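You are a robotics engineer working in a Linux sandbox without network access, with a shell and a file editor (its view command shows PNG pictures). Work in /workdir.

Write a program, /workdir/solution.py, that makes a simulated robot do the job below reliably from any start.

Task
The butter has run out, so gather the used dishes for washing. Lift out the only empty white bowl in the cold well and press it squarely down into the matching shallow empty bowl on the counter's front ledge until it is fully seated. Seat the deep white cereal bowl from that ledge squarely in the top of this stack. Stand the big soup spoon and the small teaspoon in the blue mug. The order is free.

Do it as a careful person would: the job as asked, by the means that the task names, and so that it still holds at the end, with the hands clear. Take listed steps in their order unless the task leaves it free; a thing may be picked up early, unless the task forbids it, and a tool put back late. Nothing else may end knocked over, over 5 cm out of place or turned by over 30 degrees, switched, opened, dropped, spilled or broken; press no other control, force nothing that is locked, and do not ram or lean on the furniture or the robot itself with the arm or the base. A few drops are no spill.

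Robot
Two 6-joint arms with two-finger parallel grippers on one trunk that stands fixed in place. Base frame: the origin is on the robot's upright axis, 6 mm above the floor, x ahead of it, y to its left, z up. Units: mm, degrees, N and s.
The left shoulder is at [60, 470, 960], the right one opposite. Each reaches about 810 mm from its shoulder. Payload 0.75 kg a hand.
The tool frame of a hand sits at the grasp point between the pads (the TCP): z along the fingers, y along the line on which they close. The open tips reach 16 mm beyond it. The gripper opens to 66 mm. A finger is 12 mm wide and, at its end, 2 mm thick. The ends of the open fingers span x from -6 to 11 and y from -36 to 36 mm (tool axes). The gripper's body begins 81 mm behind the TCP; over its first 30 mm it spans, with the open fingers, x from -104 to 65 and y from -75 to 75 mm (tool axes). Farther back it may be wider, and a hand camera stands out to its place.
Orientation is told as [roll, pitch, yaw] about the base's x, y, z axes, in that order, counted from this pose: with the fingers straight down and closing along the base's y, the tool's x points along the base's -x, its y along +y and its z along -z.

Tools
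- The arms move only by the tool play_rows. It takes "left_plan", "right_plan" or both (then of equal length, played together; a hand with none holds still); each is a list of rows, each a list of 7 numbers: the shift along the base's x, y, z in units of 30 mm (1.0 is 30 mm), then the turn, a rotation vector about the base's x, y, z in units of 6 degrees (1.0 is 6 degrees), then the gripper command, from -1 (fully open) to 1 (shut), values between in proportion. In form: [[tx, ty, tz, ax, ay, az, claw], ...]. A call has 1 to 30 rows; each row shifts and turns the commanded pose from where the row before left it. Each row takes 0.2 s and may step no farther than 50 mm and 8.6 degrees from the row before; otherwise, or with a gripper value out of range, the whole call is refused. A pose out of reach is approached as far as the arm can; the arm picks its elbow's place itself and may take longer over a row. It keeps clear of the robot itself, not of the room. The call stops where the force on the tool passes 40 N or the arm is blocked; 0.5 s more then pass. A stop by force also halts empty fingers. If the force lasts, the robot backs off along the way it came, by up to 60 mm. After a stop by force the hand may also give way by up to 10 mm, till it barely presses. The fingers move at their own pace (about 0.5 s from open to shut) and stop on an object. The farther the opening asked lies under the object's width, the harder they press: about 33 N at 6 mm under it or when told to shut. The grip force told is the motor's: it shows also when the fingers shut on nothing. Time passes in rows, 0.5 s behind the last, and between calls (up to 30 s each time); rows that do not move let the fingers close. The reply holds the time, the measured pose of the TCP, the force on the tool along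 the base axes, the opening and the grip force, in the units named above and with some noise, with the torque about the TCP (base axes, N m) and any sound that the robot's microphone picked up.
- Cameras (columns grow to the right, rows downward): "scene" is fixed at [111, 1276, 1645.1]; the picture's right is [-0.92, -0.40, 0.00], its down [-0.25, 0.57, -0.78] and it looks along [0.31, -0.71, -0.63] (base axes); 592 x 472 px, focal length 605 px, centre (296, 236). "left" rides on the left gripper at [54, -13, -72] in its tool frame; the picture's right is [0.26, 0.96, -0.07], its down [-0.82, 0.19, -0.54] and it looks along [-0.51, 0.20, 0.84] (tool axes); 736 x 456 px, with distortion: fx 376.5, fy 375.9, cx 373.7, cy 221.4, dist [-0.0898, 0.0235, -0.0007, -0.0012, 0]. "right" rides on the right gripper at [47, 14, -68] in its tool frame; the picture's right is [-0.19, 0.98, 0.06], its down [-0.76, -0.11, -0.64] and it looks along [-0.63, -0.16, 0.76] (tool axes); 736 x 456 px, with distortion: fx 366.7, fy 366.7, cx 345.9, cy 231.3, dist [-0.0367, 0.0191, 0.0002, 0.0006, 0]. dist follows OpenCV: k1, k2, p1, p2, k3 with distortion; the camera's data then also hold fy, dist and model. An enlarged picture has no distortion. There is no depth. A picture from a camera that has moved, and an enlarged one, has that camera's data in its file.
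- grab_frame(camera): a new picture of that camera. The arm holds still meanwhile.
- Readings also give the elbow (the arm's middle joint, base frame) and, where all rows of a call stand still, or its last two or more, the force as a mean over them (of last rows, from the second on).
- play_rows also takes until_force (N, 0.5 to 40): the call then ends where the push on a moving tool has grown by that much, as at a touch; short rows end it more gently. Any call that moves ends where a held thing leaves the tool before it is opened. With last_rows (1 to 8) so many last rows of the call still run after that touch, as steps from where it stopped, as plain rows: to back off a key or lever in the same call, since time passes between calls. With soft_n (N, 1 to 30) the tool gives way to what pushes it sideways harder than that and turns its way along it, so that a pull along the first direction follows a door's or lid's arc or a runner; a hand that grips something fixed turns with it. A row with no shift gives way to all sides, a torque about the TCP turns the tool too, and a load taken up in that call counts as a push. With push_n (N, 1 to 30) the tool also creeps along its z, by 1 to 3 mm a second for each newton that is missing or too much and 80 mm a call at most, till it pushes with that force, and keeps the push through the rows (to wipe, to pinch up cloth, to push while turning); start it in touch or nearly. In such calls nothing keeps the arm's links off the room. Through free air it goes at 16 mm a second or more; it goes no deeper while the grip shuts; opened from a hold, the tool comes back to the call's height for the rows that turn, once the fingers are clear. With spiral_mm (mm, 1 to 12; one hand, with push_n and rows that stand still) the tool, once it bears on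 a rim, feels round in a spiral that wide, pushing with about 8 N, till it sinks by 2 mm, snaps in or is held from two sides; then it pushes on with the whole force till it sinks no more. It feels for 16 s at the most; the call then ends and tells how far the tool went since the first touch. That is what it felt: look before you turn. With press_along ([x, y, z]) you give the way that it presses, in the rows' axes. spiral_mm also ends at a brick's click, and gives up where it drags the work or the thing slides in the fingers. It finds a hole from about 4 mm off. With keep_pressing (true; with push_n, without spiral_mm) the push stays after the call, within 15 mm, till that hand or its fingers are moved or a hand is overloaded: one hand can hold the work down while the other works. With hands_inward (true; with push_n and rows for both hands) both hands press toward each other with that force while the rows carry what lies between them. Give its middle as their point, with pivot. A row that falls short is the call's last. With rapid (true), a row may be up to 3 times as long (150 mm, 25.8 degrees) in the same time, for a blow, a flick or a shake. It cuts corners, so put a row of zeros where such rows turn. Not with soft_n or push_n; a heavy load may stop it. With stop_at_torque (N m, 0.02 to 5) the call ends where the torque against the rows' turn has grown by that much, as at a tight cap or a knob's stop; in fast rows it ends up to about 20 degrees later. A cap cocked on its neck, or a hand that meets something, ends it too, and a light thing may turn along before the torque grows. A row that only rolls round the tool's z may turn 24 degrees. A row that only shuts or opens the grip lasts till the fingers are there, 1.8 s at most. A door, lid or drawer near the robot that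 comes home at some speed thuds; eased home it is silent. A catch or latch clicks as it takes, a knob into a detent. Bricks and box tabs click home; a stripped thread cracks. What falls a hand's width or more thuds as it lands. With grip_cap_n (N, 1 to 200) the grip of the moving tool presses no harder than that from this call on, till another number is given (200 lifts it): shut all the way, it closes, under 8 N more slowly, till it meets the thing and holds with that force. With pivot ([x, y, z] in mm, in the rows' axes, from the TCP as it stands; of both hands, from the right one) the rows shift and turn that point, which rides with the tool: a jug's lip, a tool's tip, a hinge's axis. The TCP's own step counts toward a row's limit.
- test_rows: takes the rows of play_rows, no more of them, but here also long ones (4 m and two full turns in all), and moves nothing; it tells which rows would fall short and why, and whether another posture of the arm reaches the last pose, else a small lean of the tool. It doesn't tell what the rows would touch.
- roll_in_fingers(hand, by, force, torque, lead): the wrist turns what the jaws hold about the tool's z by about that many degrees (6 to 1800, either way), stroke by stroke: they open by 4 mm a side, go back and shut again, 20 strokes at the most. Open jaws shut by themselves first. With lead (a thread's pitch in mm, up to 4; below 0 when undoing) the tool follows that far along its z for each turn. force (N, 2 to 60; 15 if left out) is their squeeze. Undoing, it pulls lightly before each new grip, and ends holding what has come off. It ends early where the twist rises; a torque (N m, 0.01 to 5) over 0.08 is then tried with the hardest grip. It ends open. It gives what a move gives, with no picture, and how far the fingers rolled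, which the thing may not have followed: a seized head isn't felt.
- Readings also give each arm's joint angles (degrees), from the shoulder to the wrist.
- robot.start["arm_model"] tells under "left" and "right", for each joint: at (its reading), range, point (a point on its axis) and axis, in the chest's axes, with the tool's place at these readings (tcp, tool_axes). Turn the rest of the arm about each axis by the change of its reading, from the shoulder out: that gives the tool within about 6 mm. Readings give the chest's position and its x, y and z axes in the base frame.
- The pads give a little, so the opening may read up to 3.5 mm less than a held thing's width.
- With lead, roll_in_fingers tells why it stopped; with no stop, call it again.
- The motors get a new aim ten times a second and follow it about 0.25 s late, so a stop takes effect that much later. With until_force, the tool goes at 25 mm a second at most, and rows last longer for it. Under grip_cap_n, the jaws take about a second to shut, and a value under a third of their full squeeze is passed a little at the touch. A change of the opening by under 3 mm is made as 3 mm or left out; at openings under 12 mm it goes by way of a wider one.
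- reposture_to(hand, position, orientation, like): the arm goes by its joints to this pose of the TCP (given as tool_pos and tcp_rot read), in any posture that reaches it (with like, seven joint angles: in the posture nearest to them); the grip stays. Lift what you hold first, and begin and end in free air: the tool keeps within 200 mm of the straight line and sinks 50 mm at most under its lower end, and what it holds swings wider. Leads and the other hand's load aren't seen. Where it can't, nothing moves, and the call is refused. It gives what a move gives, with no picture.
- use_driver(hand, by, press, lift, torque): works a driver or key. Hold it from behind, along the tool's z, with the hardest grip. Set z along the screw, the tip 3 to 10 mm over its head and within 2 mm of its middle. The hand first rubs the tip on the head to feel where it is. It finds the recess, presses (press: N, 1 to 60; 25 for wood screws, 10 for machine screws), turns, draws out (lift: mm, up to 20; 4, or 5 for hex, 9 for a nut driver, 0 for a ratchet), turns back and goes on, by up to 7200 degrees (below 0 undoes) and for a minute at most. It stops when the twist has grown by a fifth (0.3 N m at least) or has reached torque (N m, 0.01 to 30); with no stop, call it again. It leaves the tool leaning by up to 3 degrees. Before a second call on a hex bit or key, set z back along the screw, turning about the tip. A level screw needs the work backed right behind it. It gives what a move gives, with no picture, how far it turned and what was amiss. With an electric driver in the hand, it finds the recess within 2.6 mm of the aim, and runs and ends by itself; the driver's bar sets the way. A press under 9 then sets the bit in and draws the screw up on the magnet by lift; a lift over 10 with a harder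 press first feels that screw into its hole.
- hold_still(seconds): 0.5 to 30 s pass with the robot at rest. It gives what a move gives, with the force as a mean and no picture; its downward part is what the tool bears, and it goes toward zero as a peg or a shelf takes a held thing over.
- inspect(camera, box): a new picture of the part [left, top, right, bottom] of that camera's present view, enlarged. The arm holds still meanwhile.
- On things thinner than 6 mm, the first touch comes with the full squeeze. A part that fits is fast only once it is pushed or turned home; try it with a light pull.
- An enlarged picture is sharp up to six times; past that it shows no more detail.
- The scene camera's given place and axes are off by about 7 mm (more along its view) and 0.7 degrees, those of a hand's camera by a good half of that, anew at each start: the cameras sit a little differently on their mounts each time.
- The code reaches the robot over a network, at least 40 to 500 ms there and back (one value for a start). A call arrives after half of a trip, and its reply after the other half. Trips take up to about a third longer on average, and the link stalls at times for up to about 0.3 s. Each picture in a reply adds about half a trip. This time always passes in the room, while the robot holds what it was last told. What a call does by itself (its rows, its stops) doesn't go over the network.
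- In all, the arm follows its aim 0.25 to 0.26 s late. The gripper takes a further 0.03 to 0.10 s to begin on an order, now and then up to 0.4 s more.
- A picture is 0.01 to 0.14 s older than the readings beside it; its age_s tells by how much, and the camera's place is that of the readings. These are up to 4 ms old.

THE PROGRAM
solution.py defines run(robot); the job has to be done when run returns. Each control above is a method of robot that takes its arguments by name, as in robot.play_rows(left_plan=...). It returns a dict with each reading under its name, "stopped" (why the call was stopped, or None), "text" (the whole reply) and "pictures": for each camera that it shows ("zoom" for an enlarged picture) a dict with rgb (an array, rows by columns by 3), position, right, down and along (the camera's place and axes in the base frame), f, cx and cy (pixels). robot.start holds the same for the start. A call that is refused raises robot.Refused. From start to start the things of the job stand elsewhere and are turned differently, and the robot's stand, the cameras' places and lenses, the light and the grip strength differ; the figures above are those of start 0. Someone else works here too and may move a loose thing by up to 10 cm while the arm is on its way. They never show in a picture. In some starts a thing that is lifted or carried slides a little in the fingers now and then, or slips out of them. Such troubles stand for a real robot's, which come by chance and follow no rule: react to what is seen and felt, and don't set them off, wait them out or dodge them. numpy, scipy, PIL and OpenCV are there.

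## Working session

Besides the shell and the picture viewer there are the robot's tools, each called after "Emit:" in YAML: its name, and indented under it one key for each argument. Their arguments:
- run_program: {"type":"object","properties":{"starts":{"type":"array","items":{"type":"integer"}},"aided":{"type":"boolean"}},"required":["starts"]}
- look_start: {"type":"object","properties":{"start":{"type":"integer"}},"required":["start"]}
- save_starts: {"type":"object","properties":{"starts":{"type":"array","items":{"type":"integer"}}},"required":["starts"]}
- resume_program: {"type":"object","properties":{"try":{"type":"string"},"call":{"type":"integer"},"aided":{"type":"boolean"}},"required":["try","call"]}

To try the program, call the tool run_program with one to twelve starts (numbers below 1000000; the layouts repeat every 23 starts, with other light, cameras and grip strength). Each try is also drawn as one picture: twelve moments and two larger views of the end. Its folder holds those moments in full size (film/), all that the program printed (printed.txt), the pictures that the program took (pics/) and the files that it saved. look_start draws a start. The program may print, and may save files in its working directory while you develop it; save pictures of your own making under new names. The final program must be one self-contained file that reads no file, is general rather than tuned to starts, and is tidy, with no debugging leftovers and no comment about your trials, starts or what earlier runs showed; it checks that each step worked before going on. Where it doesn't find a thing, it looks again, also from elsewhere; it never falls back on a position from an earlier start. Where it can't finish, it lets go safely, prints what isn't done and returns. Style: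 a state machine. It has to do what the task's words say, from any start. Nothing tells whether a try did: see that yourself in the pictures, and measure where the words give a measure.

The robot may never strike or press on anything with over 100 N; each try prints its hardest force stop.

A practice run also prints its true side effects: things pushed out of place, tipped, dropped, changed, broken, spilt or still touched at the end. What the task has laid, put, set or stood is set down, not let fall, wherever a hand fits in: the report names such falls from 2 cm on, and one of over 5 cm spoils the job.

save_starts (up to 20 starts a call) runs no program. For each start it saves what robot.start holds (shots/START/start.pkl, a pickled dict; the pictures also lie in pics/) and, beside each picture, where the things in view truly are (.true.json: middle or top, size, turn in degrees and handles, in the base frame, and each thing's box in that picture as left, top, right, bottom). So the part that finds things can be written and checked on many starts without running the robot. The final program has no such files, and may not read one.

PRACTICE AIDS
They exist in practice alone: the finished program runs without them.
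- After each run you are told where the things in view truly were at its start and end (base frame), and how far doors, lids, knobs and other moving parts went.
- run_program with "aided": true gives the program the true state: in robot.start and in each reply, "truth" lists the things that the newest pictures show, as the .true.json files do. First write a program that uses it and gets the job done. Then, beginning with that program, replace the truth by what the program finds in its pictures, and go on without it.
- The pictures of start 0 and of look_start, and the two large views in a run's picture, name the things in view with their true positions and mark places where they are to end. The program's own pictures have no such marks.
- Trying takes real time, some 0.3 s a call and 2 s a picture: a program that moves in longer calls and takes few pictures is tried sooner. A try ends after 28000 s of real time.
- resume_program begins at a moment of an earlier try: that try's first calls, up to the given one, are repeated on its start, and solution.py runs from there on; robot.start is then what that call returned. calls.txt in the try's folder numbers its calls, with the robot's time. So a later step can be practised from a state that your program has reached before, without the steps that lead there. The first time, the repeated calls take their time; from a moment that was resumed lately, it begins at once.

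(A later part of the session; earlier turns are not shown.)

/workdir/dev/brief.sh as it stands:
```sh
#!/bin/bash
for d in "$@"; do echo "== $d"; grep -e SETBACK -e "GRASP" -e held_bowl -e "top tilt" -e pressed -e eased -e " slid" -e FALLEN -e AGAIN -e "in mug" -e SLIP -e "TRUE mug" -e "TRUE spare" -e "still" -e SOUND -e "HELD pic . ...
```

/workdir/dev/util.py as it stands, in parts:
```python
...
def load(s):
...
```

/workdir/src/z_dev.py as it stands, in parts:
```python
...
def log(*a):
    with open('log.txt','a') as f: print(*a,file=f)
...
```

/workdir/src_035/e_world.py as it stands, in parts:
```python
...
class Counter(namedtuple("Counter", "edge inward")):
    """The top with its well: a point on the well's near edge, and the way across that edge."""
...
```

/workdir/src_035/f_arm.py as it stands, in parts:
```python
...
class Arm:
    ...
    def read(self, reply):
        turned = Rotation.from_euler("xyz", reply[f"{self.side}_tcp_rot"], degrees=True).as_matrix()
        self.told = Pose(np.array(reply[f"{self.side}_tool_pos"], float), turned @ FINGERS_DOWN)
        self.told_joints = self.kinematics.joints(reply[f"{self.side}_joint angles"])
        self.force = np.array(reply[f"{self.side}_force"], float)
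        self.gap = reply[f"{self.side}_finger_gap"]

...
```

Emit:
run_program:
  starts: [93,97,91,98,99,96]
  aided: true

```text
start 93: the program ran to its end; ended at 517 s after 336 calls; force stops 0; side effects: none; picture: runs/041_start93/film.png
truly, at the start (base frame, mm): butter bowl middle [605.0, -306.0, 783.0], turned -96.0 degrees; spare bowl top [375.0, -329.0, 899.0], turned -101.0 degrees; cereal bowl middle [416.0, -141.0, 927.0], turned -106.0 degrees; butter bowl top [605.0, -306.0, 765.0], turned -96.0 degrees; soup spoon middle [343.0, -773.0, 902.0], turned -156.0 degrees; mug top [394.0, -615.0, 900.0], turned 66.0 degrees; teaspoon middle [287.0, -593.0, 900.0], turned -133.0 degrees; side plate middle [429.0, 376.0, 933.0], turned -100.0 degrees; side plate middle [429.0, 376.0, 927.0], turned -105.0 degrees; side plate middle [429.0, 376.0, 915.0], turned -93.0 degrees; spare bowl middle [375.0, -329.0, 917.0], turned -101.0 degrees; side plate middle [429.0, 377.0, 909.0], turned -99.0 degrees; side plate middle [429.0, 376.0, 903.0], turned -113.0 degrees; mug middle [402.0, -599.0, 940.0], turned 66.0 degrees; side plate middle [687.0, 464.0, 903.0], turned -95.0 degrees; plate cupboard drawer middle [516.0, 419.0, 772.0], slid to 0.0 (shut 0.0, open 475.0)
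truly, at the end (base frame, mm): butter bowl middle [371.0, -333.0, 926.0], turned -39.0 degrees; spare bowl top [371.0, -333.0, 899.0], turned -99.0 degrees; cereal bowl middle [371.0, -333.0, 941.0], turned -115.0 degrees; butter bowl top [371.0, -333.0, 907.0], turned -39.0 degrees; soup spoon middle [412.0, -598.0, 972.0], turned -143.0 degrees; mug top [394.0, -615.0, 900.0], turned 66.0 degrees; teaspoon middle [418.0, -617.0, 965.0], turned -179.0 degrees; side plate middle [429.0, 376.0, 933.0], turned -100.0 degrees; mug middle [402.0, -599.0, 940.0], turned 66.0 degrees; side plate middle [429.0, 376.0, 927.0], turned -105.0 degrees; spare bowl middle [371.0, -333.0, 917.0], turned -99.0 degrees; side plate middle [429.0, 376.0, 915.0], turned -93.0 degrees; side plate middle [429.0, 377.0, 909.0], turned -99.0 degrees; side plate middle [429.0, 376.0, 903.0], turned -113.0 degrees; foil lid middle [549.0, -499.0, 820.0], its own corners [[521.0, -500.0, 822.0], [556.0, -528.0, 829.0], [578.0, -497.0, 818.0], [543.0, -472.0, 812.0]], 100% lying open; foil lid middle [573.0, -458.0, 824.0], its own corners [[548.0, -456.0, 808.0], [562.0, -474.0, 848.0], [597.0, -459.0, 839.0], [583.0, -442.0, 801.0]], 66% lying open
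truly, parts that move: plate cupboard drawer slides from 0 (shut) to 475 (open) mm: 0 at the start, 0 to 0 on the way, 0 at the end; cold well thermostat turns from -75 (shut) to 75 (open) degrees: -25 at the start, -25 to -25 on the way, -25 at the end; fridge thermostat turns from -75 (shut) to 75 (open) degrees: -25 at the start, -25 to -25 on the way, -25 at the end; fridge switch turns from -10 (shut) to 10 (open) degrees: 10 at the start, 10 to 10 on the way, 10 at the end; kitchen scale tare button slides from 0 (shut) to 2 (open) mm: -0 at the start, -0 to -0 on the way, -0 at the end
Setback: the right hand has lost its hold
Setback: the butter bowl is not seen where it was
Setback: the right hand has lost its hold
Setback: the right hand has lost its hold
Setback: the right hand has lost its hold
All done.

start 97: the program ran to its end; ended at 1440 s after 547 calls; force stops 11, the hardest at 40 N; side effects: spare bowl was pushed out of place; guest cutlery soup spoon8 was dropped, not set down; picture: runs/041_start97/film.png
truly, at the start (base frame, mm): butter bowl middle [709.0, 300.0, 784.0], turned -91.0 degrees; spare bowl top [496.0, 231.0, 899.0], turned -85.0 degrees; cereal bowl middle [478.0, 411.0, 927.0], turned 97.0 degrees; butter bowl top [709.0, 300.0, 765.0], turned -91.0 degrees; soup spoon middle [447.0, -198.0, 902.0], turned -95.0 degrees; mug top [567.0, 3.0, 900.0], turned 57.0 degrees; teaspoon middle [409.0, -19.0, 900.0], turned 128.0 degrees; spare bowl middle [496.0, 231.0, 918.0], turned -85.0 degrees; fridge thermostat middle [344.0, -68.0, 783.0], turned to -25.0 degrees (shut -75.0, open 75.0); fridge switch middle [344.0, 18.0, 785.0], turned to 10.0 degrees (shut -10.0, open 10.0); mug middle [577.0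, 18.0, 940.0], turned 57.0 degrees; cold well thermostat middle [300.0, 451.0, 783.0], turned to -25.0 degrees (shut -75.0, open 75.0); cooling switch middle [300.0, 536.0, 785.0], turned to 10.0 degrees (shut -10.0, open 10.0); canopy light switch middle [294.0, 611.0, 785.0], turned to 10.0 degrees (shut -10.0, open 10.0)
truly, at the end (base frame, mm): butter bowl middle [508.0, 234.0, 926.0], turned 29.0 degrees; spare bowl top [508.0, 234.0, 899.0], turned 9.0 degrees; cereal bowl middle [508.0, 234.0, 942.0], turned 66.0 degrees; butter bowl top [508.0, 234.0, 907.0], turned 29.0 degrees; soup spoon middle [721.0, 23.0, 772.0], turned 32.0 degrees; teaspoon middle [576.0, 26.0, 965.0], turned -108.0 degrees; spare bowl middle [508.0, 234.0, 918.0], turned 9.0 degrees; kitchen scale tare button middle [659.0, -438.0, 912.0], slid to -0.0 (shut 0.0, open 2.0)
truly, parts that move: fridge thermostat turns from -75 (shut) to 75 (open) degrees: -25 at the start, -25 to -25 on the way, -25 at the end; fridge switch turns from -10 (shut) to 10 (open) degrees: 10 at the start, 10 to 10 on the way, 10 at the end; cold well thermostat turns from -75 (shut) to 75 (open) degrees: -25 at the start, -25 to -25 on the way, -25 at the end; cooling switch turns from -10 (shut) to 10 (open) degrees: 10 at the start, 10 to 10 on the way, 10 at the end; canopy light switch turns from -10 (shut) to 10 (open) degrees: 10 at the start, 10 to 10 on the way, 10 at the end; kitchen scale tare button slides from 0 (shut) to 2 (open) mm: -0 at the start, -0 to -0 on the way, -0 at the end; glass cupboard drawer slides from 0 (shut) to 475 (open) mm: 0 at the start, 0 to 0 on the way, 0 at the end
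Setback: the left hand has lost its hold
Setback: the right hand has lost its hold
Setback: the right hand has lost its hold
Setback: the right hand has lost its hold
Setback: the soup spoon is not where it was
Setback: the soup spoon is not where it was
Setback: the soup spoon is not where it was
Setback: the soup spoon is not where it was
Setback: the soup spoon is not where it was
Setback: the soup spoon is not where it was
Setback: the soup spoon is not found
Not done: soup spoon

start 91: the program ran to its end; ended at 650 s after 360 calls; force stops 1, the hardest at 40 N; side effects: butter bowl was dropped, not set down; guest cutlery soup spoon8 was dropped, not set down; teaspoon was dropped, not set down; picture: runs/041_start91/film.png
truly, at the start (base frame, mm): butter bowl middle [695.0, 240.0, 787.0], turned -90.0 degrees; spare bowl top [518.0, 205.0, 902.0], turned -78.0 degrees; cereal bowl middle [526.0, 396.0, 930.0], turned -175.0 degrees; butter bowl top [695.0, 240.0, 768.0], turned -90.0 degrees; soup spoon middle [361.0, 84.0, 905.0], turned -92.0 degrees; mug top [481.0, -113.0, 903.0], turned -78.0 degrees; teaspoon middle [357.0, -138.0, 903.0], turned -82.0 degrees; spare bowl middle [518.0, 205.0, 921.0], turned -78.0 degrees; mug middle [484.0, -130.0, 943.0], turned -78.0 degrees; fridge thermostat middle [297.0, -80.0, 786.0], turned to -25.0 degrees (shut -75.0, open 75.0); fridge switch middle [309.0, 5.0, 789.0], turned to 10.0 degrees (shut -10.0, open 10.0); cold well thermostat middle [324.0, 439.0, 786.0], turned to -25.0 degrees (shut -75.0, open 75.0); cooling switch middle [336.0, 524.0, 789.0], turned to 10.0 degrees (shut -10.0, open 10.0); canopy light switch middle [340.0, 599.0, 789.0], turned to 10.0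 degrees (shut -10.0, open 10.0)
truly, at the end (base frame, mm): butter bowl middle [513.0, 207.0, 929.0], turned 4.0 degrees; spare bowl top [513.0, 207.0, 902.0], turned -76.0 degrees; cereal bowl middle [514.0, 207.0, 945.0], turned 161.0 degrees; butter bowl top [513.0, 207.0, 911.0], turned 4.0 degrees; soup spoon middle [492.0, -82.0, 982.0], turned -128.0 degrees; mug top [481.0, -113.0, 903.0], turned -78.0 degrees; teaspoon middle [501.0, -129.0, 970.0], turned 149.0 degrees; kitchen scale tare button middle [608.0, -481.0, 915.0], slid to -0.0 (shut 0.0, open 2.0); spare bowl middle [513.0, 207.0, 921.0], turned -76.0 degrees
truly, parts that move: fridge thermostat turns from -75 (shut) to 75 (open) degrees: -25 at the start, -25 to -25 on the way, -25 at the end; fridge switch turns from -10 (shut) to 10 (open) degrees: 10 at the start, 10 to 10 on the way, 10 at the end; cold well thermostat turns from -75 (shut) to 75 (open) degrees: -25 at the start, -25 to -25 on the way, -25 at the end; cooling switch turns from -10 (shut) to 10 (open) degrees: 10 at the start, 10 to 10 on the way, 10 at the end; canopy light switch turns from -10 (shut) to 10 (open) degrees: 10 at the start, 10 to 10 on the way, 10 at the end; kitchen scale tare button slides from 0 (shut) to 2 (open) mm: -0 at the start, -0 to -0 on the way, -0 at the end; glass cupboard drawer slides from 0 (shut) to 475 (open) mm: 0 at the start, 0 to 0 on the way, 0 at the end
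Setback: the left hand has lost its hold
Setback: the right hand has lost its hold
Setback: the left hand has lost its hold
Setback: the right hand has lost its hold
All done.

start 98: the program ran to its end; ended at 629 s after 347 calls; force stops 2, the hardest at 40 N; side effects: none; picture: runs/041_start98/film.png
truly, at the start (base frame, mm): butter bowl middle [630.0, -377.0, 781.0], turned -93.0 degrees; spare bowl top [450.0, -391.0, 896.0], turned 177.0 degrees; cereal bowl middle [454.0, -211.0, 924.0], turned 170.0 degrees; butter bowl top [630.0, -377.0, 762.0], turned -93.0 degrees; soup spoon middle [299.0, -456.0, 899.0], turned 79.0 degrees; mug top [412.0, -619.0, 897.0], turned -40.0 degrees; teaspoon middle [378.0, -809.0, 897.0], turned 0.0 degrees; side plate middle [397.0, 255.0, 931.0], turned -127.0 degrees; side plate middle [397.0, 255.0, 925.0], turned -132.0 degrees; side plate middle [397.0, 255.0, 919.0], turned -120.0 degrees; side plate middle [397.0, 255.0, 912.0], turned -120.0 degrees; spare bowl middle [450.0, -391.0, 915.0], turned 177.0 degrees; side plate middle [397.0, 255.0, 906.0], turned -126.0 degrees; side plate middle [397.0, 255.0, 900.0], turned -140.0 degrees; mug middle [426.0, -630.0, 938.0], turned -40.0 degrees; cold well thermostat middle [265.0, -165.0, 780.0], turned to -25.0 degrees (shut -75.0, open 75.0)
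truly, at the end (base frame, mm): butter bowl middle [437.0, -385.0, 923.0], turned -19.0 degrees; spare bowl top [437.0, -385.0, 896.0], turned -179.0 degrees; cereal bowl middle [437.0, -385.0, 939.0], turned 155.0 degrees; butter bowl top [437.0, -385.0, 905.0], turned -19.0 degrees; soup spoon middle [419.0, -645.0, 972.0], turned 112.0 degrees; teaspoon middle [430.0, -638.0, 964.0], turned 139.0 degrees; spare bowl middle [437.0, -385.0, 915.0], turned -179.0 degrees; mug middle [426.0, -630.0, 938.0], turned -40.0 degrees; side plate middle [397.0, 255.0, 931.0], turned -127.0 degrees; side plate middle [397.0, 255.0, 925.0], turned -132.0 degrees; side plate middle [397.0, 255.0, 919.0], turned -120.0 degrees; side plate middle [397.0, 255.0, 912.0], turned -120.0 degrees; side plate middle [397.0, 255.0, 906.0], turned -126.0 degrees; side plate middle [397.0, 255.0, 900.0], turned -140.0 degrees; foil lid middle [590.0, -531.0, 821.0], its own corners [[566.0, -529.0, 805.0], [578.0, -547.0, 844.0], [614.0, -532.0, 837.0], [601.0, -515.0, 799.0]], 62% lying open; foil lid middle [571.0, -574.0, 815.0], its own corners [[543.0, -578.0, 821.0], [580.0, -604.0, 817.0], [599.0, -570.0, 809.0], [562.0, -547.0, 813.0]], 100% lying open
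truly, parts that move: cold well thermostat turns from -75 (shut) to 75 (open) degrees: -25 at the start, -25 to -25 on the way, -25 at the end; kitchen scale tare button slides from 0 (shut) to 2 (open) mm: -0 at the start, -0 to -0 on the way, -0 at the end; fridge thermostat turns from -75 (shut) to 75 (open) degrees: -25 at the start, -25 to -25 on the way, -25 at the end
Setback: the right hand has lost its hold
Setback: the teaspoon is held too near its head to reach the mug's floor
Setback: the teaspoon is held too near its head to reach the mug's floor
Setback: the teaspoon is held too near its head to reach the mug's floor
Setback: the right hand has lost its hold
Setback: the soup spoon is not where it was
All done.

start 99: the program ran to its end; ended at 560 s after 316 calls; force stops 5, the hardest at 40 N; side effects: none; picture: runs/041_start99/film.png
truly, at the start (base frame, mm): butter bowl middle [617.0, -295.0, 798.0], turned -94.0 degrees; spare bowl top [460.0, -340.0, 913.0], turned -15.0 degrees; cereal bowl middle [455.0, -135.0, 941.0], turned -128.0 degrees; butter bowl top [617.0, -295.0, 779.0], turned -94.0 degrees; soup spoon middle [256.0, -448.0, 917.0], turned 93.0 degrees; mug top [413.0, -517.0, 914.0], turned -74.0 degrees; teaspoon middle [352.0, -819.0, 914.0], turned 141.0 degrees; side plate middle [443.0, 364.0, 948.0], turned -156.0 degrees; side plate middle [444.0, 364.0, 942.0], turned -161.0 degrees; side plate middle [443.0, 364.0, 936.0], turned -150.0 degrees; side plate middle [444.0, 364.0, 930.0], turned -149.0 degrees; mug middle [418.0, -534.0, 955.0], turned -74.0 degrees; spare bowl middle [460.0, -340.0, 932.0], turned -15.0 degrees; side plate middle [444.0, 364.0, 924.0], turned -155.0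 degrees; side plate middle [443.0, 364.0, 917.0], turned -169.0 degrees; fridge switch middle [229.0, -527.0, 800.0], turned to 10.0 degrees (shut -10.0, open 10.0)
truly, at the end (base frame, mm): butter bowl middle [463.0, -347.0, 941.0], turned -58.0 degrees; cereal bowl middle [463.0, -346.0, 956.0], turned 38.0 degrees; soup spoon middle [417.0, -553.0, 999.0], turned 113.0 degrees; mug top [413.0, -517.0, 914.0], turned -74.0 degrees; teaspoon middle [428.0, -496.0, 980.0], turned -116.0 degrees; mug middle [418.0, -534.0, 955.0], turned -74.0 degrees; side plate middle [443.0, 364.0, 948.0], turned -156.0 degrees; side plate middle [444.0, 364.0, 942.0], turned -161.0 degrees; side plate middle [443.0, 364.0, 936.0], turned -150.0 degrees; side plate middle [444.0, 364.0, 930.0], turned -149.0 degrees; spare bowl middle [463.0, -347.0, 932.0], turned -18.0 degrees; side plate middle [444.0, 364.0, 924.0], turned -155.0 degrees; side plate middle [443.0, 364.0, 917.0], turned -169.0 degrees; fridge thermostat middle [216.0, -611.0, 797.0], turned to -25.0 degrees (shut -75.0, open 75.0); foil lid middle [561.0, -489.0, 835.0], its own corners [[532.0, -491.0, 836.0], [568.0, -518.0, 843.0], [590.0, -486.0, 833.0], [554.0, -462.0, 827.0]], 100% lying open; foil lid middle [583.0, -447.0, 839.0], its own corners [[559.0, -446.0, 823.0], [573.0, -464.0, 863.0], [608.0, -448.0, 854.0], [593.0, -432.0, 816.0]], 66% lying open
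truly, parts that move: fridge switch turns from -10 (shut) to 10 (open) degrees: 10 at the start, 10 to 10 on the way, 10 at the end; plate cupboard drawer slides from 0 (shut) to 475 (open) mm: 0 at the start, 0 to 0 on the way, 0 at the end; kitchen scale tare button slides from 0 (shut) to 2 (open) mm: -0 at the start, -0 to -0 on the way, -0 at the end; fridge thermostat turns from -75 (shut) to 75 (open) degrees: -25 at the start, -25 to -25 on the way, -25 at the end
Setback: the right hand has lost its hold
Setback: the right hand has lost its hold
Setback: the right hand has lost its hold
Setback: the right hand has lost its hold
All done.

start 96: the program ran to its end; ended at 664 s after 353 calls; force stops 9, the hardest at 40 N; side effects: teaspoon on the floor; butter bowl was dropped, not set down; teaspoon was dropped, not set down; picture: runs/041_start96/film.png
truly, at the start (base frame, mm): butter bowl middle [715.0, 315.0, 800.0], turned -91.0 degrees; spare bowl top [500.0, 294.0, 915.0], turned -97.0 degrees; cereal bowl middle [518.0, 474.0, 943.0], turned 100.0 degrees; butter bowl top [715.0, 315.0, 781.0], turned -91.0 degrees; soup spoon middle [368.0, 107.0, 919.0], turned 78.0 degrees; mug top [523.0, 62.0, 916.0], turned 82.0 degrees; teaspoon middle [543.0, -170.0, 917.0], turned 108.0 degrees; spare bowl middle [500.0, 294.0, 934.0], turned -97.0 degrees; mug middle [525.0, 80.0, 957.0], turned 82.0 degrees; fridge switch middle [318.0, 93.0, 802.0], turned to 10.0 degrees (shut -10.0, open 10.0); glass cupboard drawer middle [486.0, -531.0, 789.0], slid to 0.0 (shut 0.0, open 475.0); cold well thermostat middle [343.0, 527.0, 800.0], turned to -25.0 degrees (shut -75.0, open 75.0)
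truly, at the end (base frame, mm): butter bowl middle [500.0, 294.0, 943.0], turned -57.0 degrees; cereal bowl middle [500.0, 294.0, 958.0], turned 91.0 degrees; soup spoon middle [542.0, 74.0, 988.0], turned -145.0 degrees; mug top [523.0, 62.0, 916.0], turned 83.0 degrees; teaspoon middle [115.0, -505.0, 18.0], turned 140.0 degrees; spare bowl middle [500.0, 294.0, 934.0], turned -97.0 degrees; glass cupboard drawer middle [486.0, -531.0, 789.0], slid to -0.0 (shut 0.0, open 475.0)
truly, parts that move: fridge switch turns from -10 (shut) to 10 (open) degrees: 10 at the start, 10 to 10 on the way, 10 at the end; glass cupboard drawer slides from 0 (shut) to 475 (open) mm: 0 at the start, 0 to 0 on the way, -0 at the end; cold well thermostat turns from -75 (shut) to 75 (open) degrees: -25 at the start, -25 to -25 on the way, -25 at the end; cooling switch turns from -10 (shut) to 10 (open) degrees: 10 at the start, 10 to 10 on the way, 10 at the end; kitchen scale tare button slides from 0 (shut) to 2 (open) mm: -0 at the start, -0 to -0 on the way, -0 at the end; fridge thermostat turns from -75 (shut) to 75 (open) degrees: -25 at the start, -25 to -25 on the way, -25 at the end
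Setback: the left hand has lost its hold
Setback: the teaspoon is not seen where it was
Setback: the right hand has lost its hold
Setback: the right hand has lost its hold
Setback: the right hand has lost its hold
Setback: the right arm has no room at the mug
Setback: the right arm has no room at the mug
Setback: the right arm has no room at the mug
Setback: the right hand has lost its hold
Setback: the left hand has lost its hold
Setback: the right hand has lost its hold
Not done: teaspoon
```

```bash
cd /workdir && for d in 041_start93 041_start99 041_start91 041_start96; do echo == $d; grep -e INJECTED -e "STATE take" -e "STATE shift" -e "STATE put" -e "STATE check" -e FALLEN -e SETBACK -e "TRUE .*spoon" -e " slid" -e " handle " -e "[lr] 0  at.*gap [0-9]\.[0-9] " runs/$d/log.txt | grep -v "ERR .*counter" | sed -E 's/STATE //; s/ call / /; s/ t [0-9.]* cpu.*//; s/\{.name.*//; s/ +play.*gap/ gap/; s/moved \[[^]]*\]//; s/\.0//g; s/ +/ /g; s/SETBACK Setback//; s/ z \[/ [/' | awk '/TRUE/{split($0,a,"[][,]"); if (a[4]+0>960) next} {print}' | cut -c1-100 | awk '/take/{printf "\n"} {printf "%s;", $0} END{print ""}'; done
```

```text
== 041_start93

take_bowl butter bowl 23;('the right hand has lost its hold'); FALLEN True [ 648.7 -224.3 824.5] 3.6 ;
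take_bowl butter bowl 43;('the butter bowl is not seen where it was');
take_bowl butter bowl 55; gap 5 ; INJECTED DROP at [ 93.7 39.1 101.5]; FALLEN True [ 492.1 -282.2 954. ] 25.9 ;
take_bowl butter bowl 78; gap 4 ;
take_bowl cereal bowl 129; gap 9.9 ;
take_spoon teaspoon 167; handle True teaspoon err [-0.6 0.2 1. ] yaw -0; gap 5 ;shift_spoon teaspoon 178; TRUE teaspoon [276, -537, 900] yaw -103 tilt 0 [893, 907];
take_spoon teaspoon 187; handle True teaspoon err [ 0.7 -1.1 1.9] yaw -0.5; gap 6.6 ; TRUE teaspoon [341, -474, 900] yaw -126 tilt 18 [888, 911];
take_spoon teaspoon 203; handle True teaspoon err [1.3 1.5 3. ] yaw -0.8; gap 5 ;shift_spoon teaspoon 214; TRUE teaspoon [315, -496, 900] yaw -125 tilt 18 [888, 911];
take_spoon teaspoon 223; handle True teaspoon err [0.2 1.7 3.6] yaw 0.1; gap 6.6 ; slid 0.65 side 0.88 along 0 pitch 2 ERR 5 1;check_spoon teaspoon 254;
take_spoon soup spoon 260; handle True soup spoon err [-0.2 1.9 3.6] yaw 0.4; gap 8.6 ; INJECTED DROP at [ 343.5 -716.1 995.7] 3 14; TRUE soup spoon [362, -704, 902] yaw -160 tilt 17 [886, 918];
take_spoon soup spoon 282; handle True soup spoon err [0.4 2.3 4.7] yaw 0.8; gap 4.6 ;shift_spoon soup spoon 293; TRUE soup spoon [355, -734, 902] yaw 171 tilt 17 [886, 918];
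take_spoon soup spoon 302; handle True soup spoon err [-1.1 2.1 4.7] yaw -0.5; gap 8.2 ; slid 0.58 side 0.86 along -3 pitch 4 ERR 6 1;check_spoon soup spoon 333;
== 041_start99

take_bowl butter bowl 20; INJECTED DROP at [167.6 53.8 20.2]; FALLEN True [ 628.9 -281.7 820.2] 0.2 ;
take_bowl butter bowl 45; gap 8 ;
take_bowl cereal bowl 125;
take_spoon teaspoon 164; handle True teaspoon err [3.9 9.6 1.5] yaw -0; gap 0 ;('the right hand has lost its hold');
take_spoon teaspoon 181; handle True teaspoon err [4.1 9.9 1.5] yaw -0.1; gap 6.5 ; INJECTED DROP at [ 380.4 -693.3 1041.6] 23 52; TRUE teaspoon [372, -665, 915] yaw -42 tilt 18 [903, 926];
take_spoon teaspoon 209; handle True teaspoon err [-4.4 -7.2 0.6] yaw -1.6; gap 6.2 ; slid 0.64 side 0.86 along 3 pitch 0 ERR -1 -1;check_spoon teaspoon 240;
take_spoon soup spoon 245; handle True soup spoon err [-0.5 8. 0.2] yaw 0; gap 8.5 ; INJECTED DROP at [ 270.2 -463.5 1011. ] 3 14; TRUE soup spoon [289, -486, 917] yaw 101 tilt 17 [901, 933];
take_spoon soup spoon 263; handle True soup spoon err [-0.1 7.8 0.1] yaw -1.1; gap 2.5 ;shift_spoon soup spoon 274; TRUE soup spoon [294, -437, 917] yaw 72 tilt 17 [901, 933];
take_spoon soup spoon 283; handle True soup spoon err [-3.2 6.9 0.5] yaw -1.3; gap 8.5 ; slid 0.71 side 0.93 along 3 pitch 0 ERR -3 -1;check_spoon soup spoon 314;
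== 041_start91

take_bowl butter bowl 21; gap 4.9 ; INJECTED DROP at [124.9 17.1 77.4]; FALLEN True [691.9 231. 809.1] 0.2 ;
take_bowl butter bowl 42; gap 5.8 ;
take_bowl cereal bowl 144;
take_spoon teaspoon 194; handle True teaspoon err [3. 7. 2.5] yaw 1.5; gap 6.7 ; INJECTED DROP at [ 398.3 -94.3 1124.4] 10 12; TRUE soup spoon [358, 86, 905] yaw -94 tilt 17 [889, 922]; TRUE teaspoon [380, 27, 903] yaw -100 tilt 0 [896, 910];
take_spoon teaspoon 213; handle True teaspoon err [-0.3 7.4 1.6] yaw -0.8; gap 6.7 ; slid 0.68 side 10 along 3 pitch 0 ERR 1 -0;check_spoon teaspoon 244;
take_spoon soup spoon 258; handle True soup spoon err [0. 6.4 1.7] yaw -0.8; gap 0 ;('the left hand has lost its hold'); TRUE soup spoon [409, 87, 905] yaw -66 tilt 13 [890, 920];
take_spoon soup spoon 274; handle True soup spoon err [3.6 4.4 1.3] yaw 0.3; gap 2.6 ;shift_spoon soup spoon 285; TRUE soup spoon [442, 46, 905] yaw 23 tilt 13 [890, 920];
take_spoon soup spoon 295; handle True soup spoon err [ 7.1 -4.3 1.3] yaw 0.4; gap 8.4 ; INJECTED DROP at [ 410.7 -74.5 1164.9] 12 15; TRUE soup spoon [333, 21, 903] yaw -52 tilt 17 [884, 921];
take_spoon soup spoon 327; handle True soup spoon err [5.5 4.9 2.9] yaw 0.1; gap 8.7 ; slid 0.49 side 0.78 along 3 pitch -4 ERR -2 -3;check_spoon soup spoon 358;
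== 041_start96

take_bowl butter bowl 20; gap 7 ; INJECTED DROP at [229.3 22.7 -0.6]; gap 2.7 stopped in row 1 (left hand): FORCE at 40 N ; FALLEN True [735.3 333.1 823.6] 0.9 ;
take_bowl butter bowl 44; gap 5.1 ;
take_bowl cereal bowl 87; gap 9.8 ;
take_spoon teaspoon 138; TRUE teaspoon [505, -116, 917] yaw 108 tilt 3 [909, 925]; handle False teaspoon err [-69.3 -17.3 4.4] yaw 0.5;('the teaspoon is not seen where it was'); TRUE teaspoon [488, -87, 917] yaw 110 tilt 18 [905, 928];
take_spoon teaspoon 148; handle True teaspoon err [-2.4 -0.8 4.4] yaw -2.5; gap 6.2 ;('the right hand has lost its hold'); TRUE teaspoon [486, -95, 917] yaw 108 tilt 13 [906, 927];
take_spoon teaspoon 166; handle True teaspoon err [-7. 0.9 4.4] yaw 0.6; gap 6.6 ; INJECTED DROP at [ 474.2 -48.5 1040.2] 6 14; TRUE teaspoon [525, -61, 918] yaw 130 tilt 176 [906, 929];
take_spoon teaspoon 189; handle True teaspoon err [-4.2 3.5 3.2] yaw 4.5; gap 0 ;('the right hand has lost its hold'); TRUE teaspoon [530, -58, 918] yaw 121 tilt 176 [906, 929];
take_spoon teaspoon 205; handle True teaspoon err [-3.1 3.8 3.5] yaw 3.6; gap 2 ;shift_spoon teaspoon 217; TRUE teaspoon [482, -101, 918] yaw 135 tilt 176 [906, 929];
take_spoon teaspoon 226; handle True teaspoon err [-7.3 3.8 3.5] yaw 2.3; gap 5.5 ; slid 0.48 side 0.98 along -6 pitch 26 ERR 11 31;('the right arm has no room at the mug'); slid 0.44 side 0.99 along -6 pitch 24 ERR 11 27;('the right arm has no room at the mug'); slid 0.43 side 0.99 along -6 pitch 24 ERR 11 27;('the right arm has no room at the mug');put_back teaspoon 249;('the right hand has lost its hold');
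take_spoon soup spoon 256; handle True soup spoon err [-4.4 -1.6 4.3] yaw -0.2; gap 8.6 ; INJECTED DROP at [ 418.4 68.3 1093.8] 11 18; TRUE soup spoon [479, 22, 919] yaw 119 tilt 4 [908, 930]; TRUE teaspoon [115, -505, 18] yaw 140 tilt 176 [6, 29];
take_spoon soup spoon 275; handle True soup spoon err [-4.9 -0.3 4.8] yaw -1.1; gap 8.6 ;('the right hand has lost its hold'); TRUE soup spoon [484, 19, 919] yaw 121 tilt 17 [903, 935];
take_spoon soup spoon 297; handle True soup spoon err [-5.2 0.2 5.2] yaw -1.2; gap 8.2 ;shift_spoon soup spoon 308; TRUE soup spoon [432, -73, 919] yaw 141 tilt 0 [909, 928];
take_spoon soup spoon 318; handle True soup spoon err [-3.8 2.6 5.2] yaw 0; gap 9.4 ; slid 0.69 side 0.98 along -3 pitch 6 ERR 7 1;check_spoon soup spoon 350;
```

```bash
cd /workdir && cat > dev/slips.py <<'EOF'
import re,sys,glob,collections
takes=collections.Counter(); lost=[]
for f in sorted(glob.glob('/workdir/runs/*/log.txt')):
    run=f.split('/')[-2]
    if run<sys.argv[1] or run[:3] in('038',): continue
    L=open(f).read().split('\n')
    for i,l in enumerate(L):
        m=re.match(r'STATE (\w+) (.*?) ?call',l)
        if m:
            state,item=m.groups()
            if state.startswith('take'): takes[item]+=1; z0=None
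        m=re.match(r'\s+play (\d+) ([lr]) (\d+) (\{.*\})? ?at \[([^\]]*)\].*gap ([\d.]+)',l)
        if m:
            z=float(m.group(5).split()[2]); g=float(m.group(6))
            if state.startswith('take') and m.group(3)=='0' and g<25 and z0 is None: z0,g0=z,g
        if 'lost its hold' in l:
            nxt=next((x for x in L[i:] if 'TRUE '+item in x),'')
            t=re.search(r'tilt (\d+)',nxt)
            lost.append((item,state,run,'shut',g0,'up',round(z-z0),'tilt after',t and t.group(1)))
print(takes)
for x in sorted(lost): print(*x)
EOF
python dev/slips.py 012; grep -h "TRUE .*spoon.*tilt 1[5-8][0-9]" runs/*/log.txt | wc -l;  grep -l "TRUE .*spoon.*tilt 1[5-8][0-9]" runs/*/log.txt
```

```text
Counter({'teaspoon': 170, 'soup spoon': 163, 'butter bowl': 158, 'cereal bowl': 137})
butter bowl carry_bowl 026_start77 shut 10.2 up 151 tilt after 0
butter bowl take_bowl 015_start1 shut 0.0 up 16 tilt after 0
butter bowl take_bowl 015_start1 shut 14.6 up 127 tilt after 15
butter bowl take_bowl 017_start42 shut 17.1 up 11 tilt after 0
butter bowl take_bowl 020_start57 shut 4.1 up 126 tilt after 24
butter bowl take_bowl 021_start67 shut 4.2 up 125 tilt after 3
butter bowl take_bowl 021_start67 shut 5.1 up 138 tilt after 21
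butter bowl take_bowl 026_start77 shut 11.2 up 149 tilt after 0
butter bowl take_bowl 032_start96 shut 7.4 up 86 tilt after 0
butter bowl take_bowl 034_start88 shut 20.2 up 52 tilt after 0
butter bowl take_bowl 035_start94 shut 18.5 up 138 tilt after 17
butter bowl take_bowl 035_start99 shut 11.0 up 209 tilt after 13
butter bowl take_bowl 039_start96 shut 6.6 up 107 tilt after 0
butter bowl take_bowl 041_start93 shut 11.2 up 135 tilt after 0
cereal bowl carry_bowl 012_start22 shut 4.1 up 96 tilt after 0
cereal bowl nest_bowl 013_start0 shut 3.4 up 71 tilt after 0
cereal bowl take_bowl 035_start78 shut 10.8 up 54 tilt after 0
soup spoon carry_spoon 021_start69 shut 8.5 up 80 tilt after 4
soup spoon take_spoon 012_start4 shut 6.9 up 23 tilt after 4
soup spoon take_spoon 013_start3 shut 8.0 up 40 tilt after 0
soup spoon take_spoon 014_start11 shut 8.4 up 45 tilt after 17
soup spoon take_spoon 023_start78 shut 8.9 up 47 tilt after 0
soup spoon take_spoon 023_start79 shut 9.1 up 40 tilt after 17
soup spoon take_spoon 041_start91 shut 0.0 up 14 tilt after 13
soup spoon take_spoon 041_start96 shut 8.6 up 23 tilt after 17
soup spoon view_spoon 022_start71 shut 8.2 up 108 tilt after 17
teaspoon carry_spoon 020_start62 shut 6.5 up 171 tilt after 13
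teaspoon put_back 041_start96 shut 5.5 up 55 tilt after 96
teaspoon shift_spoon 016_start10 shut 4.0 up 49 tilt after 18
teaspoon take_spoon 014_start10 shut 4.6 up 45 tilt after 18
teaspoon take_spoon 017_start41 shut 6.8 up 46 tilt after 0
teaspoon take_spoon 023_start75 shut 0.0 up 13 tilt after 18
teaspoon take_spoon 041_start96 shut 0.0 up 17 tilt after 176
teaspoon take_spoon 041_start96 shut 6.2 up 39 tilt after 13
teaspoon take_spoon 041_start97 shut 0.0 up 16 tilt after 18
teaspoon take_spoon 041_start99 shut 0.0 up 25 tilt after 18
teaspoon view_spoon 023_start76 shut 6.6 up 100 tilt after 18
7
runs/012_start9/log.txt
runs/041_start96/log.txt
runs/041_start97/log.txt
runs/041_start98/log.txt
```

```bash
cd /workdir && sed -n '/STATE take_spoon teaspoon call 164/,/STATE view/p' runs/041_start99/log.txt | grep -v sight | sed -E 's/ +/ /g' | cut -c1-170 | head -34; echo; sed -n '/STATE put_back teaspoon/,/STATE take/p' runs/041_start96/log.txt | grep -v sight | sed -E 's/ +/ /g'| cut -c1-170 | head -12; cat src/d_spoons.py
```

```text
STATE take_spoon teaspoon call 164 t 270.1 cpu 34
 play 165 r 21 at [ 365.4 -844. 1037.3] err [-0.6 -2.4 0.4] [-0.3 -0.2 -0.2] F [ 2. -3.1 4.8] bend 18 gap 34.0 
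 play 166 r 2 at [ 366.5 -840.7 1005.1] err [0.5 0.9 3.2] [-0.6 -0.5 -0.1] F [ 1. -1.8 5.7] bend 19 gap 34.0 
 play 167 r 2 at [ 370.4 -844.9 962. ] err [ 4.4 -3.3 -9.9] [-0.2 -0.3 0.5] F [-3.4 3.5 -4. ] bend 17 gap 34.0 stopped in row 2 (right hand): FORCE at 40 N 
 handle True teaspoon err [3.9 9.6 1.5] yaw -0.0
 play 169 r 1 at [ 365.3 -842.1 945.6] err [-0.1 0.2 -6.3] [ 0.4 0.4 -0.2] F [ 22.8 -24.5 2.2] bend 20 gap 34.0 
 play 170 r 1 at [ 366.3 -843.3 951. ] err [ 0.9 -1.1 12.1] [-1.1 -1. -0.1] F [ 24.2 -25.7 4.7] bend 22 gap 34.0 
 play 171 r 1 at [ 365.9 -843.3 946.4] err [ 0.5 -1. 7.5] [-0.8 -0.7 -0.1] F [-0.3 -0.9 4.8] bend 23 gap 34.0 
 play 173 r 0 {'push_n': 3, 'press_along': [0, 0, -1]} at [ 365.6 -843. 933.6] err F [ 16.2 -18.6 4.4] bend 22 gap 34.0 
 play 174 r 0 at [ 365.6 -842.9 935. ] err F [-10.8 12.4 -5.7] bend 22 gap 0.0 
 play 175 r 2 at [ 364.8 -842.5 959.7] err [-0.8 0.4 4.7] [-0.3 -0.4 0. ] F [ 1.1 -0.8 -7.7] bend 22 gap 0.0 SLIP
SETBACK Setback('the right hand has lost its hold')
STATE recover teaspoon call 175 t 288.4 cpu 34
 play 176 r 5 at [ 366.9 -845.5 1016.6] err [ 2.2 -3.1 6.9] [-1. -0.7 0. ] F [ -3.4 3.1 -10.8] bend 16 gap 0.0 
 play 177 r 5 at [ 366.5 -845.9 1060.7] err [-0.5 -0.3 -5.9] [ 0.9 0.7 -0.1] F [-1.2 0.4 -7. ] bend 20 gap 0.0 
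STATE find_spoon teaspoon call 177 t 292.0 cpu 34
 play 178 r 29 at [ 343. -802. 1156.7] err [0.2 3.3 0.5] [0.9 0.3 0.4] F [ 13. -15.4 10.2] bend 30 gap 66.0 
 quality 140 [0.79, 0.27, 0.24]
 spoons teaspoon err [4.6 8.9 1.5] yaw -0.2
 play 180 r 9 at [ 311.4 -819.1 1113.6] err [-1.1 -2.2 0.8] [-0. 0.8 0.1] F [ 11.9 -20.1 10.3] bend 49 gap 66.0 
 quality 140 [0.76, -0.18]
 spoons teaspoon err [4.1 9.2 1.5] yaw -0.1
 ERR cere2 [-2.8 -1.2 2.3] blue1 [-5.1 -3. 2.2] counter 908.5
 GRASP right 55 clear 48 [ 365.1 -843.1 926.9] fingers [ 0.5 0. -0.9] q [-48.4 52.6 36.3 -5.1 116.5 168.5] turns [ 0. -0.] relay None
STATE take_spoon teaspoon call 181 t 305.9 cpu 40
 play 182 r 21 at [ 365.1 -842.1 1042.3] err [-0. 0.9 5.4] [-0.5 -0. 0.2] F [-18.9 21.1 -10.5] bend 17 gap 34.0 
 play 183 r 3 at [ 366.4 -841.3 1001.9] err [1.3 1.8 0. ] [-0.1 0.1 -0.1] F [ 2.6 -3.1 5. ] bend 23 gap 34.0 
 play 184 r 2 at [ 363.8 -844.5 971.9] err [-1.4 -1.5 0. ] [ 0.2 -0.3 -0.2] F [-11.2 13. -2.5] bend 23 gap 34.0 
 handle True teaspoon err [4.1 9.9 1.5] yaw -0.1
 play 186 r 2 at [ 363.9 -844.3 952.6] err [-0.7 -0.7 0.7] [-0.1 -0. 0.2] F [-20.4 22.7 -5.6] bend 19 gap 34.0 
 play 187 r 1 at [ 364.9 -843.6 936.5] err [ 0.2 -0. -2.4] [ 0.3 0.5 -0.4] F [ 20.6 -23.7 3.2] bend 21 gap 34.0 
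 play 188 r 1 at [ 365. -842.3 929.5] err [ 0.3 1.3 -3.4] [ 0.2 -0. -0. ] F [ 24.3 -27.2 1.6] bend 25 gap 34.0 
 play 189 r 0 {'push_n': 3, 'press_along': [0, 0, -1]} at [ 365.1 -842.2 928. ] err F [ 18.7 -22.7 8. ] bend 28 gap 34.0 
 play 190 r 0 at [ 366.3 -841.5 928. ] err F [ 20.6 -22. 8.6] bend 28 gap 6.5 

STATE put_back teaspoon call 249 t 446.8 cpu 65
 play 250 r 12 at [ 504. -124.7 981.4] err [-0.2 1.9 5.8] [ 0.4 -1. 0.3] F [1. 2.1 3.7] bend 14 gap 0.0 SLIP
SETBACK Setback('the right hand has lost its hold')
STATE recover teaspoon call 250 t 452.4 cpu 66
 play 251 r 5 at [ 505.1 -124.9 1021.2] err [ 1.1 -0.2 -10.2] [-0.9 1.4 0.1] F [28.2 22.3 8.6] bend 20 gap 0.0 
 play 252 r 5 at [ 503.7 -127.3 1073.6] err [-1.4 -2.4 2.3] [ 0.2 -0.1 -0. ] F [20.8 16.4 8.4] bend 17 gap 0.0 
STATE find_spoon soup spoon call 252 t 455.8 cpu 66
 play 253 r 19 at [ 299.6 -467.1 1164.8] err [-0.4 3.1 4.7] [-0.3 0.5 -0. ] F [12.7 1.4 8.2] bend 78 gap 0.0 
 TRUE teaspoon [333.0, -460.0, 1153.0] moved [-175. -494. -6.] yaw 11.0 tilt 96 z [1108.0, 1198.0]
 play 255 l 17 at [ 365.1 126.1 1113. ] err [-2.3 0.7 -0. ] [ 0.1 -0.4 0.2] F [-20.2 20. -15.9] bend 28 gap 65.5 
 quality 177 [0.58]
 spoons soup spoon err [-4.4 -2.1 4.3] yaw -0.2
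# ------------------------------------------------------------------ spoons in pictures

class SpoonShape:
    """A spoon lying on the counter: x runs from its handle's end to its tip, z up from the counter."""

    def __init__(self, length, head, widths, heights, head_heights):
        self.length, self.head = length, head
        end, neck = -length / 2, length / 2 - 2 * head[0]
        shares = np.array([0, 0.15, 0.35, 0.6, 0.85, 1])
        self.width = PchipInterpolator(end + shares * (neck - end), widths)
        self.height = PchipInterpolator(end + shares * (neck - end), heights)
        x = np.linspace(end + widths[0] / 2, neck - 4, 36)
        edge = np.column_stack([x, self.width(x) / 2, self.height(x)])
        oval = heading(np.linspace(155, -155, 48)) * [*head, 0]
        oval[:, 2] = np.interp(oval[:, 0], [-head[0], head[0]], head_heights)
        butt = heading(np.linspace(-110, -250, 8)) * widths[0] / 2 + edge[0] * [1, 0, 1]
        self.outline = np.vstack([edge, oval + [neck + head[0], 0, 0], edge[::-1] * [1, -1, 1], butt])
        self.normals = unit(np.cross(UP, np.roll(self.outline, -1, 0) - np.roll(self.outline, 1, 0)))
        self.parts = np.split(np.arange(120), [36, 84])
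        self.beyond = np.array([np.linspace([end - 8, y, 1], [end - 45, y, 1], 12)
                                for y in np.array([-0.6, -0.5, 0, 0.5, 0.6]) * widths[0]])
        self.tip = np.array([length / 2, 0, head_heights[1]])
        self.ends = [self.outline[part] * [1, 1, 0.8] for part in (np.arange(42, 78), np.arange(-20, 12))]

    def handle_point(self, from_end):
        x = from_end - self.length / 2
        return np.array([x, 0, self.height(x)])


SOUP_SPOON = SpoonShape(177, (24, 23), (11, 11.7, 10, 7, 5.3, 7), (1.5, 1.6, 5, 11, 16, 13.5), (13, 13.7))
TEASPOON = SpoonShape(140, (23.5, 14), (9, 9, 8, 6, 4, 4), (1.5, 1.2, 3.5, 8.5, 12.8, 12), (9.5, 11))

# `quality` rates the edges all round the outline, `handle` those in view along both sides of the handle.
SpoonFit = namedtuple("SpoonFit", "pose quality handle")


def spoon_candidates(picture, shape, centre, half, allowed, count):
    """Likely poses of a spoon lying at the height of centre, where `allowed` says it can be."""
    step, lift = 1.5, UP * 8
    grid = plane_grid(centre + lift, half + shape.length / 2, step)
    usable = allowed(grid) & picture.sees(grid) & (np.abs(grid - centre).max(2) <= half)
    if not usable.any():
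        return []
    margin = int(shape.length / 2 / step)
    window = tuple(slice(max(k.min() - margin, 0), k.max() + margin) for k in np.nonzero(usable))
    grid, usable = grid[window], usable[window]
    field = blur(edge_field(picture, grid, 0.08), 0.8)
    sight = picture.pose.p - grid[usable].mean(0)
    best, best_yaw = np.zeros(usable.shape, np.float32), np.zeros(usable.shape)
    for yaw in np.arange(0, 360, 3.0):
        R = turn([0, 0, yaw])
        points = shape.outline @ R.T - lift
        cells = (points - sight * points[:, 2:] / sight[2]) / step
        scores = [match_outline(field, cells[part], shape.normals[part] @ R.T) for part in shape.parts]
        score = (np.mean(scores, 0) + np.min(scores, 0)) / 2 * usable
        best_yaw[score > best] = yaw
        best = np.maximum(best, score)
    return [Pose(grid[cell] - lift, turn([0, 0, best_yaw[cell]])) for cell in peaks(best, 21, count)]


def edge_ratings(picture, pose, points, normals):
    """How clean an edge there is across each normal, from -1 to 1, and which of the points are seen."""
    points, normals = pose.apply(points), normals @ pose.R.T
    span, seen = max(picture.pixel_size(pose.p), 0.8), picture.sees(points)

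    def energy(direction, out=0):
        before, after = (picture.sample(picture.soft, points + out * normals + direction * s) for s in (-span, span))
        return ((after - before) ** 2).mean(-1)

    across, lengthwise = energy(normals), 3 * energy(np.cross(normals, pose.R[:, 2]))
    return seen * (across - lengthwise) / (across + lengthwise + energy(normals, 3 * span + 1.5) + 0.03), seen


def fit_spoon(picture, shape, pose):
    """Slides and turns a spoon in its own plane onto the edges, and rates how well it fits."""
    pixel = picture.pixel_size(pose.p)
    for reach in (4, 3, 2, 1.5, 1.5):
        reach = max(reach, 1.5 * pixel)
        offsets, strength, seen = edge_offsets(picture, pose.apply(shape.outline),
                                               shape.normals @ pose.R.T, reach, pixel)
        slopes = np.column_stack([shape.normals[:, :2],
                                  np.radians(np.cross(shape.outline, shape.normals)[:, 2])])
        change = np.zeros(3)
        for scale in np.geomspace(reach, reach / 3, 4):
            weight = (seen & (strength > 0.05)) / (1 + ((offsets - slopes @ change) / scale) ** 2) ** 2
            change = np.linalg.solve(slopes.T * weight @ slopes + np.eye(3), slopes.T * weight @ offsets)
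        pose = pose.times(Pose(np.array([*change[:2], 0]), turn([0, 0, change[2]])))
    edge, seen = edge_ratings(picture, pose, shape.outline, shape.normals)
    parts = [edge[part].sum() / max(seen[part].sum(), 0.8 * len(part)) for part in shape.parts]
    handle = min(edge[part].sum() / max(seen[part].sum(), 14) for part in shape.parts[::2])
    runs_on = edge_ratings(picture, pose, shape.beyond, np.array([0, 1, 0]))[0].mean(1).max()
    return SpoonFit(pose, (np.mean(parts) + min(parts)) / 2 - 0.4 * max(runs_on, 0), handle)


def fit_lying_spoon(picture, shape, pose, roll):
    """The fit of a spoon that has rolled by this much; its pose is given as if it lay flat."""
    rolled = swung(upright(np.zeros(3)), UP * 8, [roll, 0, 0])
    fit = fit_spoon(picture, shape, pose.times(rolled))
    flat = fit.pose.times(rolled.inverse())
    end, tip = picture.onto(flat.apply([[-50, 0, 0], [50, 0, 0]]), pose.p[2])
    return SpoonFit(Pose((end + tip) / 2, turn(UP * bearing(tip - end))), fit.quality - 0.03 * bool(roll), fit.handle)


def hanging_spoon(pictures, tools, shape, held):
    """How a spoon that may have slid and swung is held, or None if it isn't seen.

    The two pictures show it side by side, with the tool in these poses, so they differ just where it is.
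    """
    picture, cover = pictures[1], pictures[1].changes_since(pictures[0])
    sight = unit(tools[1].local(picture.pose.p))
    along, aside = np.meshgrid(np.arange(-75, 40, 3.0), np.arange(-12, 13, 2.0))
    rated = [(0.3, None)]
    for pitch in range(-16, 71, 2):
        pose = swung(held, UP * 10, held.R[:, 1] * pitch)
        shifts = along[..., None, None] * pose.R[:, 0] + aside[..., None, None] * unit(np.cross(pose.R[:, 0], sight))
        score = -0.03 * np.log1p((pitch / 4) ** 2 + (along / 7) ** 2 + (aside / 6) ** 2)
        for tool, edge in itertools.product(tools, map(pose.apply, shape.ends)):
            spokes, normals = edge - edge.mean(0), unit(np.cross(np.gradient(edge, axis=0), sight))
            inside, outside = edge - 0.4 * spokes, edge + 7 * normals * np.sign((normals * spokes).sum())
            score += (picture.sample(cover, tool.apply(inside + shifts))
                      - picture.sample(cover, tool.apply(outside + shifts))).mean(-1) / 4
        rated.append((score.max(), pose.shifted(pose.R[:, 0] * along.flat[score.argmax()])))
    return top_rated(rated)


def risen_handle(picture, backdrop, shape, poses):
    """Of these poses of a spoon in the mug, the one whose handle covers a strip of the backdrop, or None."""
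    cover = picture.changes_since(backdrop)
    spine = np.array([shape.handle_point(k) for k in np.linspace(3, shape.length - 85, 16)])
    spine = np.vstack([spine, spine[0] - np.outer([9, 13, 17], [1, 0, 0])])

    def rating(pose):
        across = unit(np.cross(pose.R[:, 0], pose.p - picture.pose.p))
        strips = picture.sample(cover, pose.apply(spine) + np.outer([-11, 11, -2, -1, 0, 1, 2], across)[:, None])
        on = strips[2:].max(0) - strips[:2].mean(0)
        return on[:16].mean() - 0.2 * on[16:].mean()

    best = max(poses, key=rating)
    return best if rating(best) > 0.4 else None


def spoons_in(picture, shape, centre, half, allowed):
    return [max((fit_lying_spoon(picture, shape, pose, roll) for roll in (0, -12, 12, -24, 24, 180)),
                key=lambda fit: fit.quality)
            for pose in spoon_candidates(picture, shape, centre, half, allowed, 10)]
```

```bash
cd /workdir && sed -n '/INJECTED/,/STATE find_spoon/p' runs/041_start97/log.txt | sed '/STATE find_spoon/q' | grep -e INJECTED -e STATE -e FALLEN -e SETBACK -e "top tilt" -e "TRUE spare" -e "TRUE butter" -e pressed| grep -v "ERR" | sed -E 's/STATE //; s/ bowl call.*//; s/\{.name.*centre//; s/ +/ /g' | cut -c1-100 | tr '\n' ';'; echo; python - <<'EOF'
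import re,glob
out=[]
for f in sorted(glob.glob('/workdir/runs/*/log.txt')):
    run=f.split('/')[-2]
    if run<'017': continue
    import pickle
    ks=sorted(glob.glob(f.replace('log.txt','k*.pkl')))
    if not ks: continue
    try:
        a=next(T['spare bowl'] for T in (pickle.load(open(k,'rb'))['T'] for k in ks[:8]) if 'spare bowl' in T)
        b=pickle.load(open(ks[-1],'rb'))['T']['spare bowl']
    except Exception as e: continue
    d=(b['yaw']-a['yaw']+180)%360-180
    out.append((abs(d),run))
out.sort(reverse=True); print(len(out),out[:12])
EOF
```

```text
 INJECTED DROP at [71.8 16.5 90.8];recover butter;find_bowl butter;find_fallen_bowl butter; TRUE butter bowl [691.0, 289.0, 784.0] moved [-18. -11. 0.] yaw -35.0 tilt 0 z [759.0, 808.0]; TRUE spare bowl [513.0, 232.0, 918.0] moved [17. 1. 0.] yaw 8.0 tilt 0 z [893.0, 942.0]; FALLEN True [690.3 287. 810.2] 0.2 ': [691.0, 289.0, 784.0], 'size': [147.0, 145.0, 50.0], 'yaw': -;find_bowl butter;take_bowl butter;carry_bowl butter; TRUE butter bowl [514.0, 237.0, 989.0] moved [-177. -52. 205.] yaw 29.0 tilt 1 z [963.0, 1015.0];nest_bowl butter;square_bowl butter; TRUE butter bowl [504.0, 235.0, 928.0] moved [-10. -2. -61.] yaw 30.0 tilt 4 z [895.0, 960.0]; TRUE spare bowl [508.0, 235.0, 918.0] moved [-5. 3. 0.] yaw 9.0 tilt 0 z [893.0, 942.0]; top tilt [ 4.5 -1. ] true 4; TRUE butter bowl [506.0, 235.0, 927.0] moved [ 2. 0. -1.] yaw 30.0 tilt 2 z [898.0, 956.0]; top tilt [ 2.6 -0.7] true 2; top tilt [ 2.5 -0.7] true 2;press_bowl butter; pressed 18 at -3.3; top tilt [1.1 0. ] true 1;find_bowl cereal;take_bowl cereal;carry_bowl cereal;nest_bowl cereal;square_bowl cereal; top tilt [0.5 0.2] true 0;press_bowl cereal; pressed 18 at 0.6; top tilt [0.4 0.2] true 0;find_spoon teaspoon call 162 t 237.4 cpu 16;
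113 [(94.0, '041_start97'), (13.0, '035_start96'), (10.0, '040_start97'), (7.0, '026_start73'), (7.0, '017_start44'), (5.0, '040_start91'), (5.0, '034_start88'), (5.0, '034_start77'), (5.0, '020_start62'), (5.0, '017_start40'), (4.0, '041_start98'), (4.0, '040_start99')]
```

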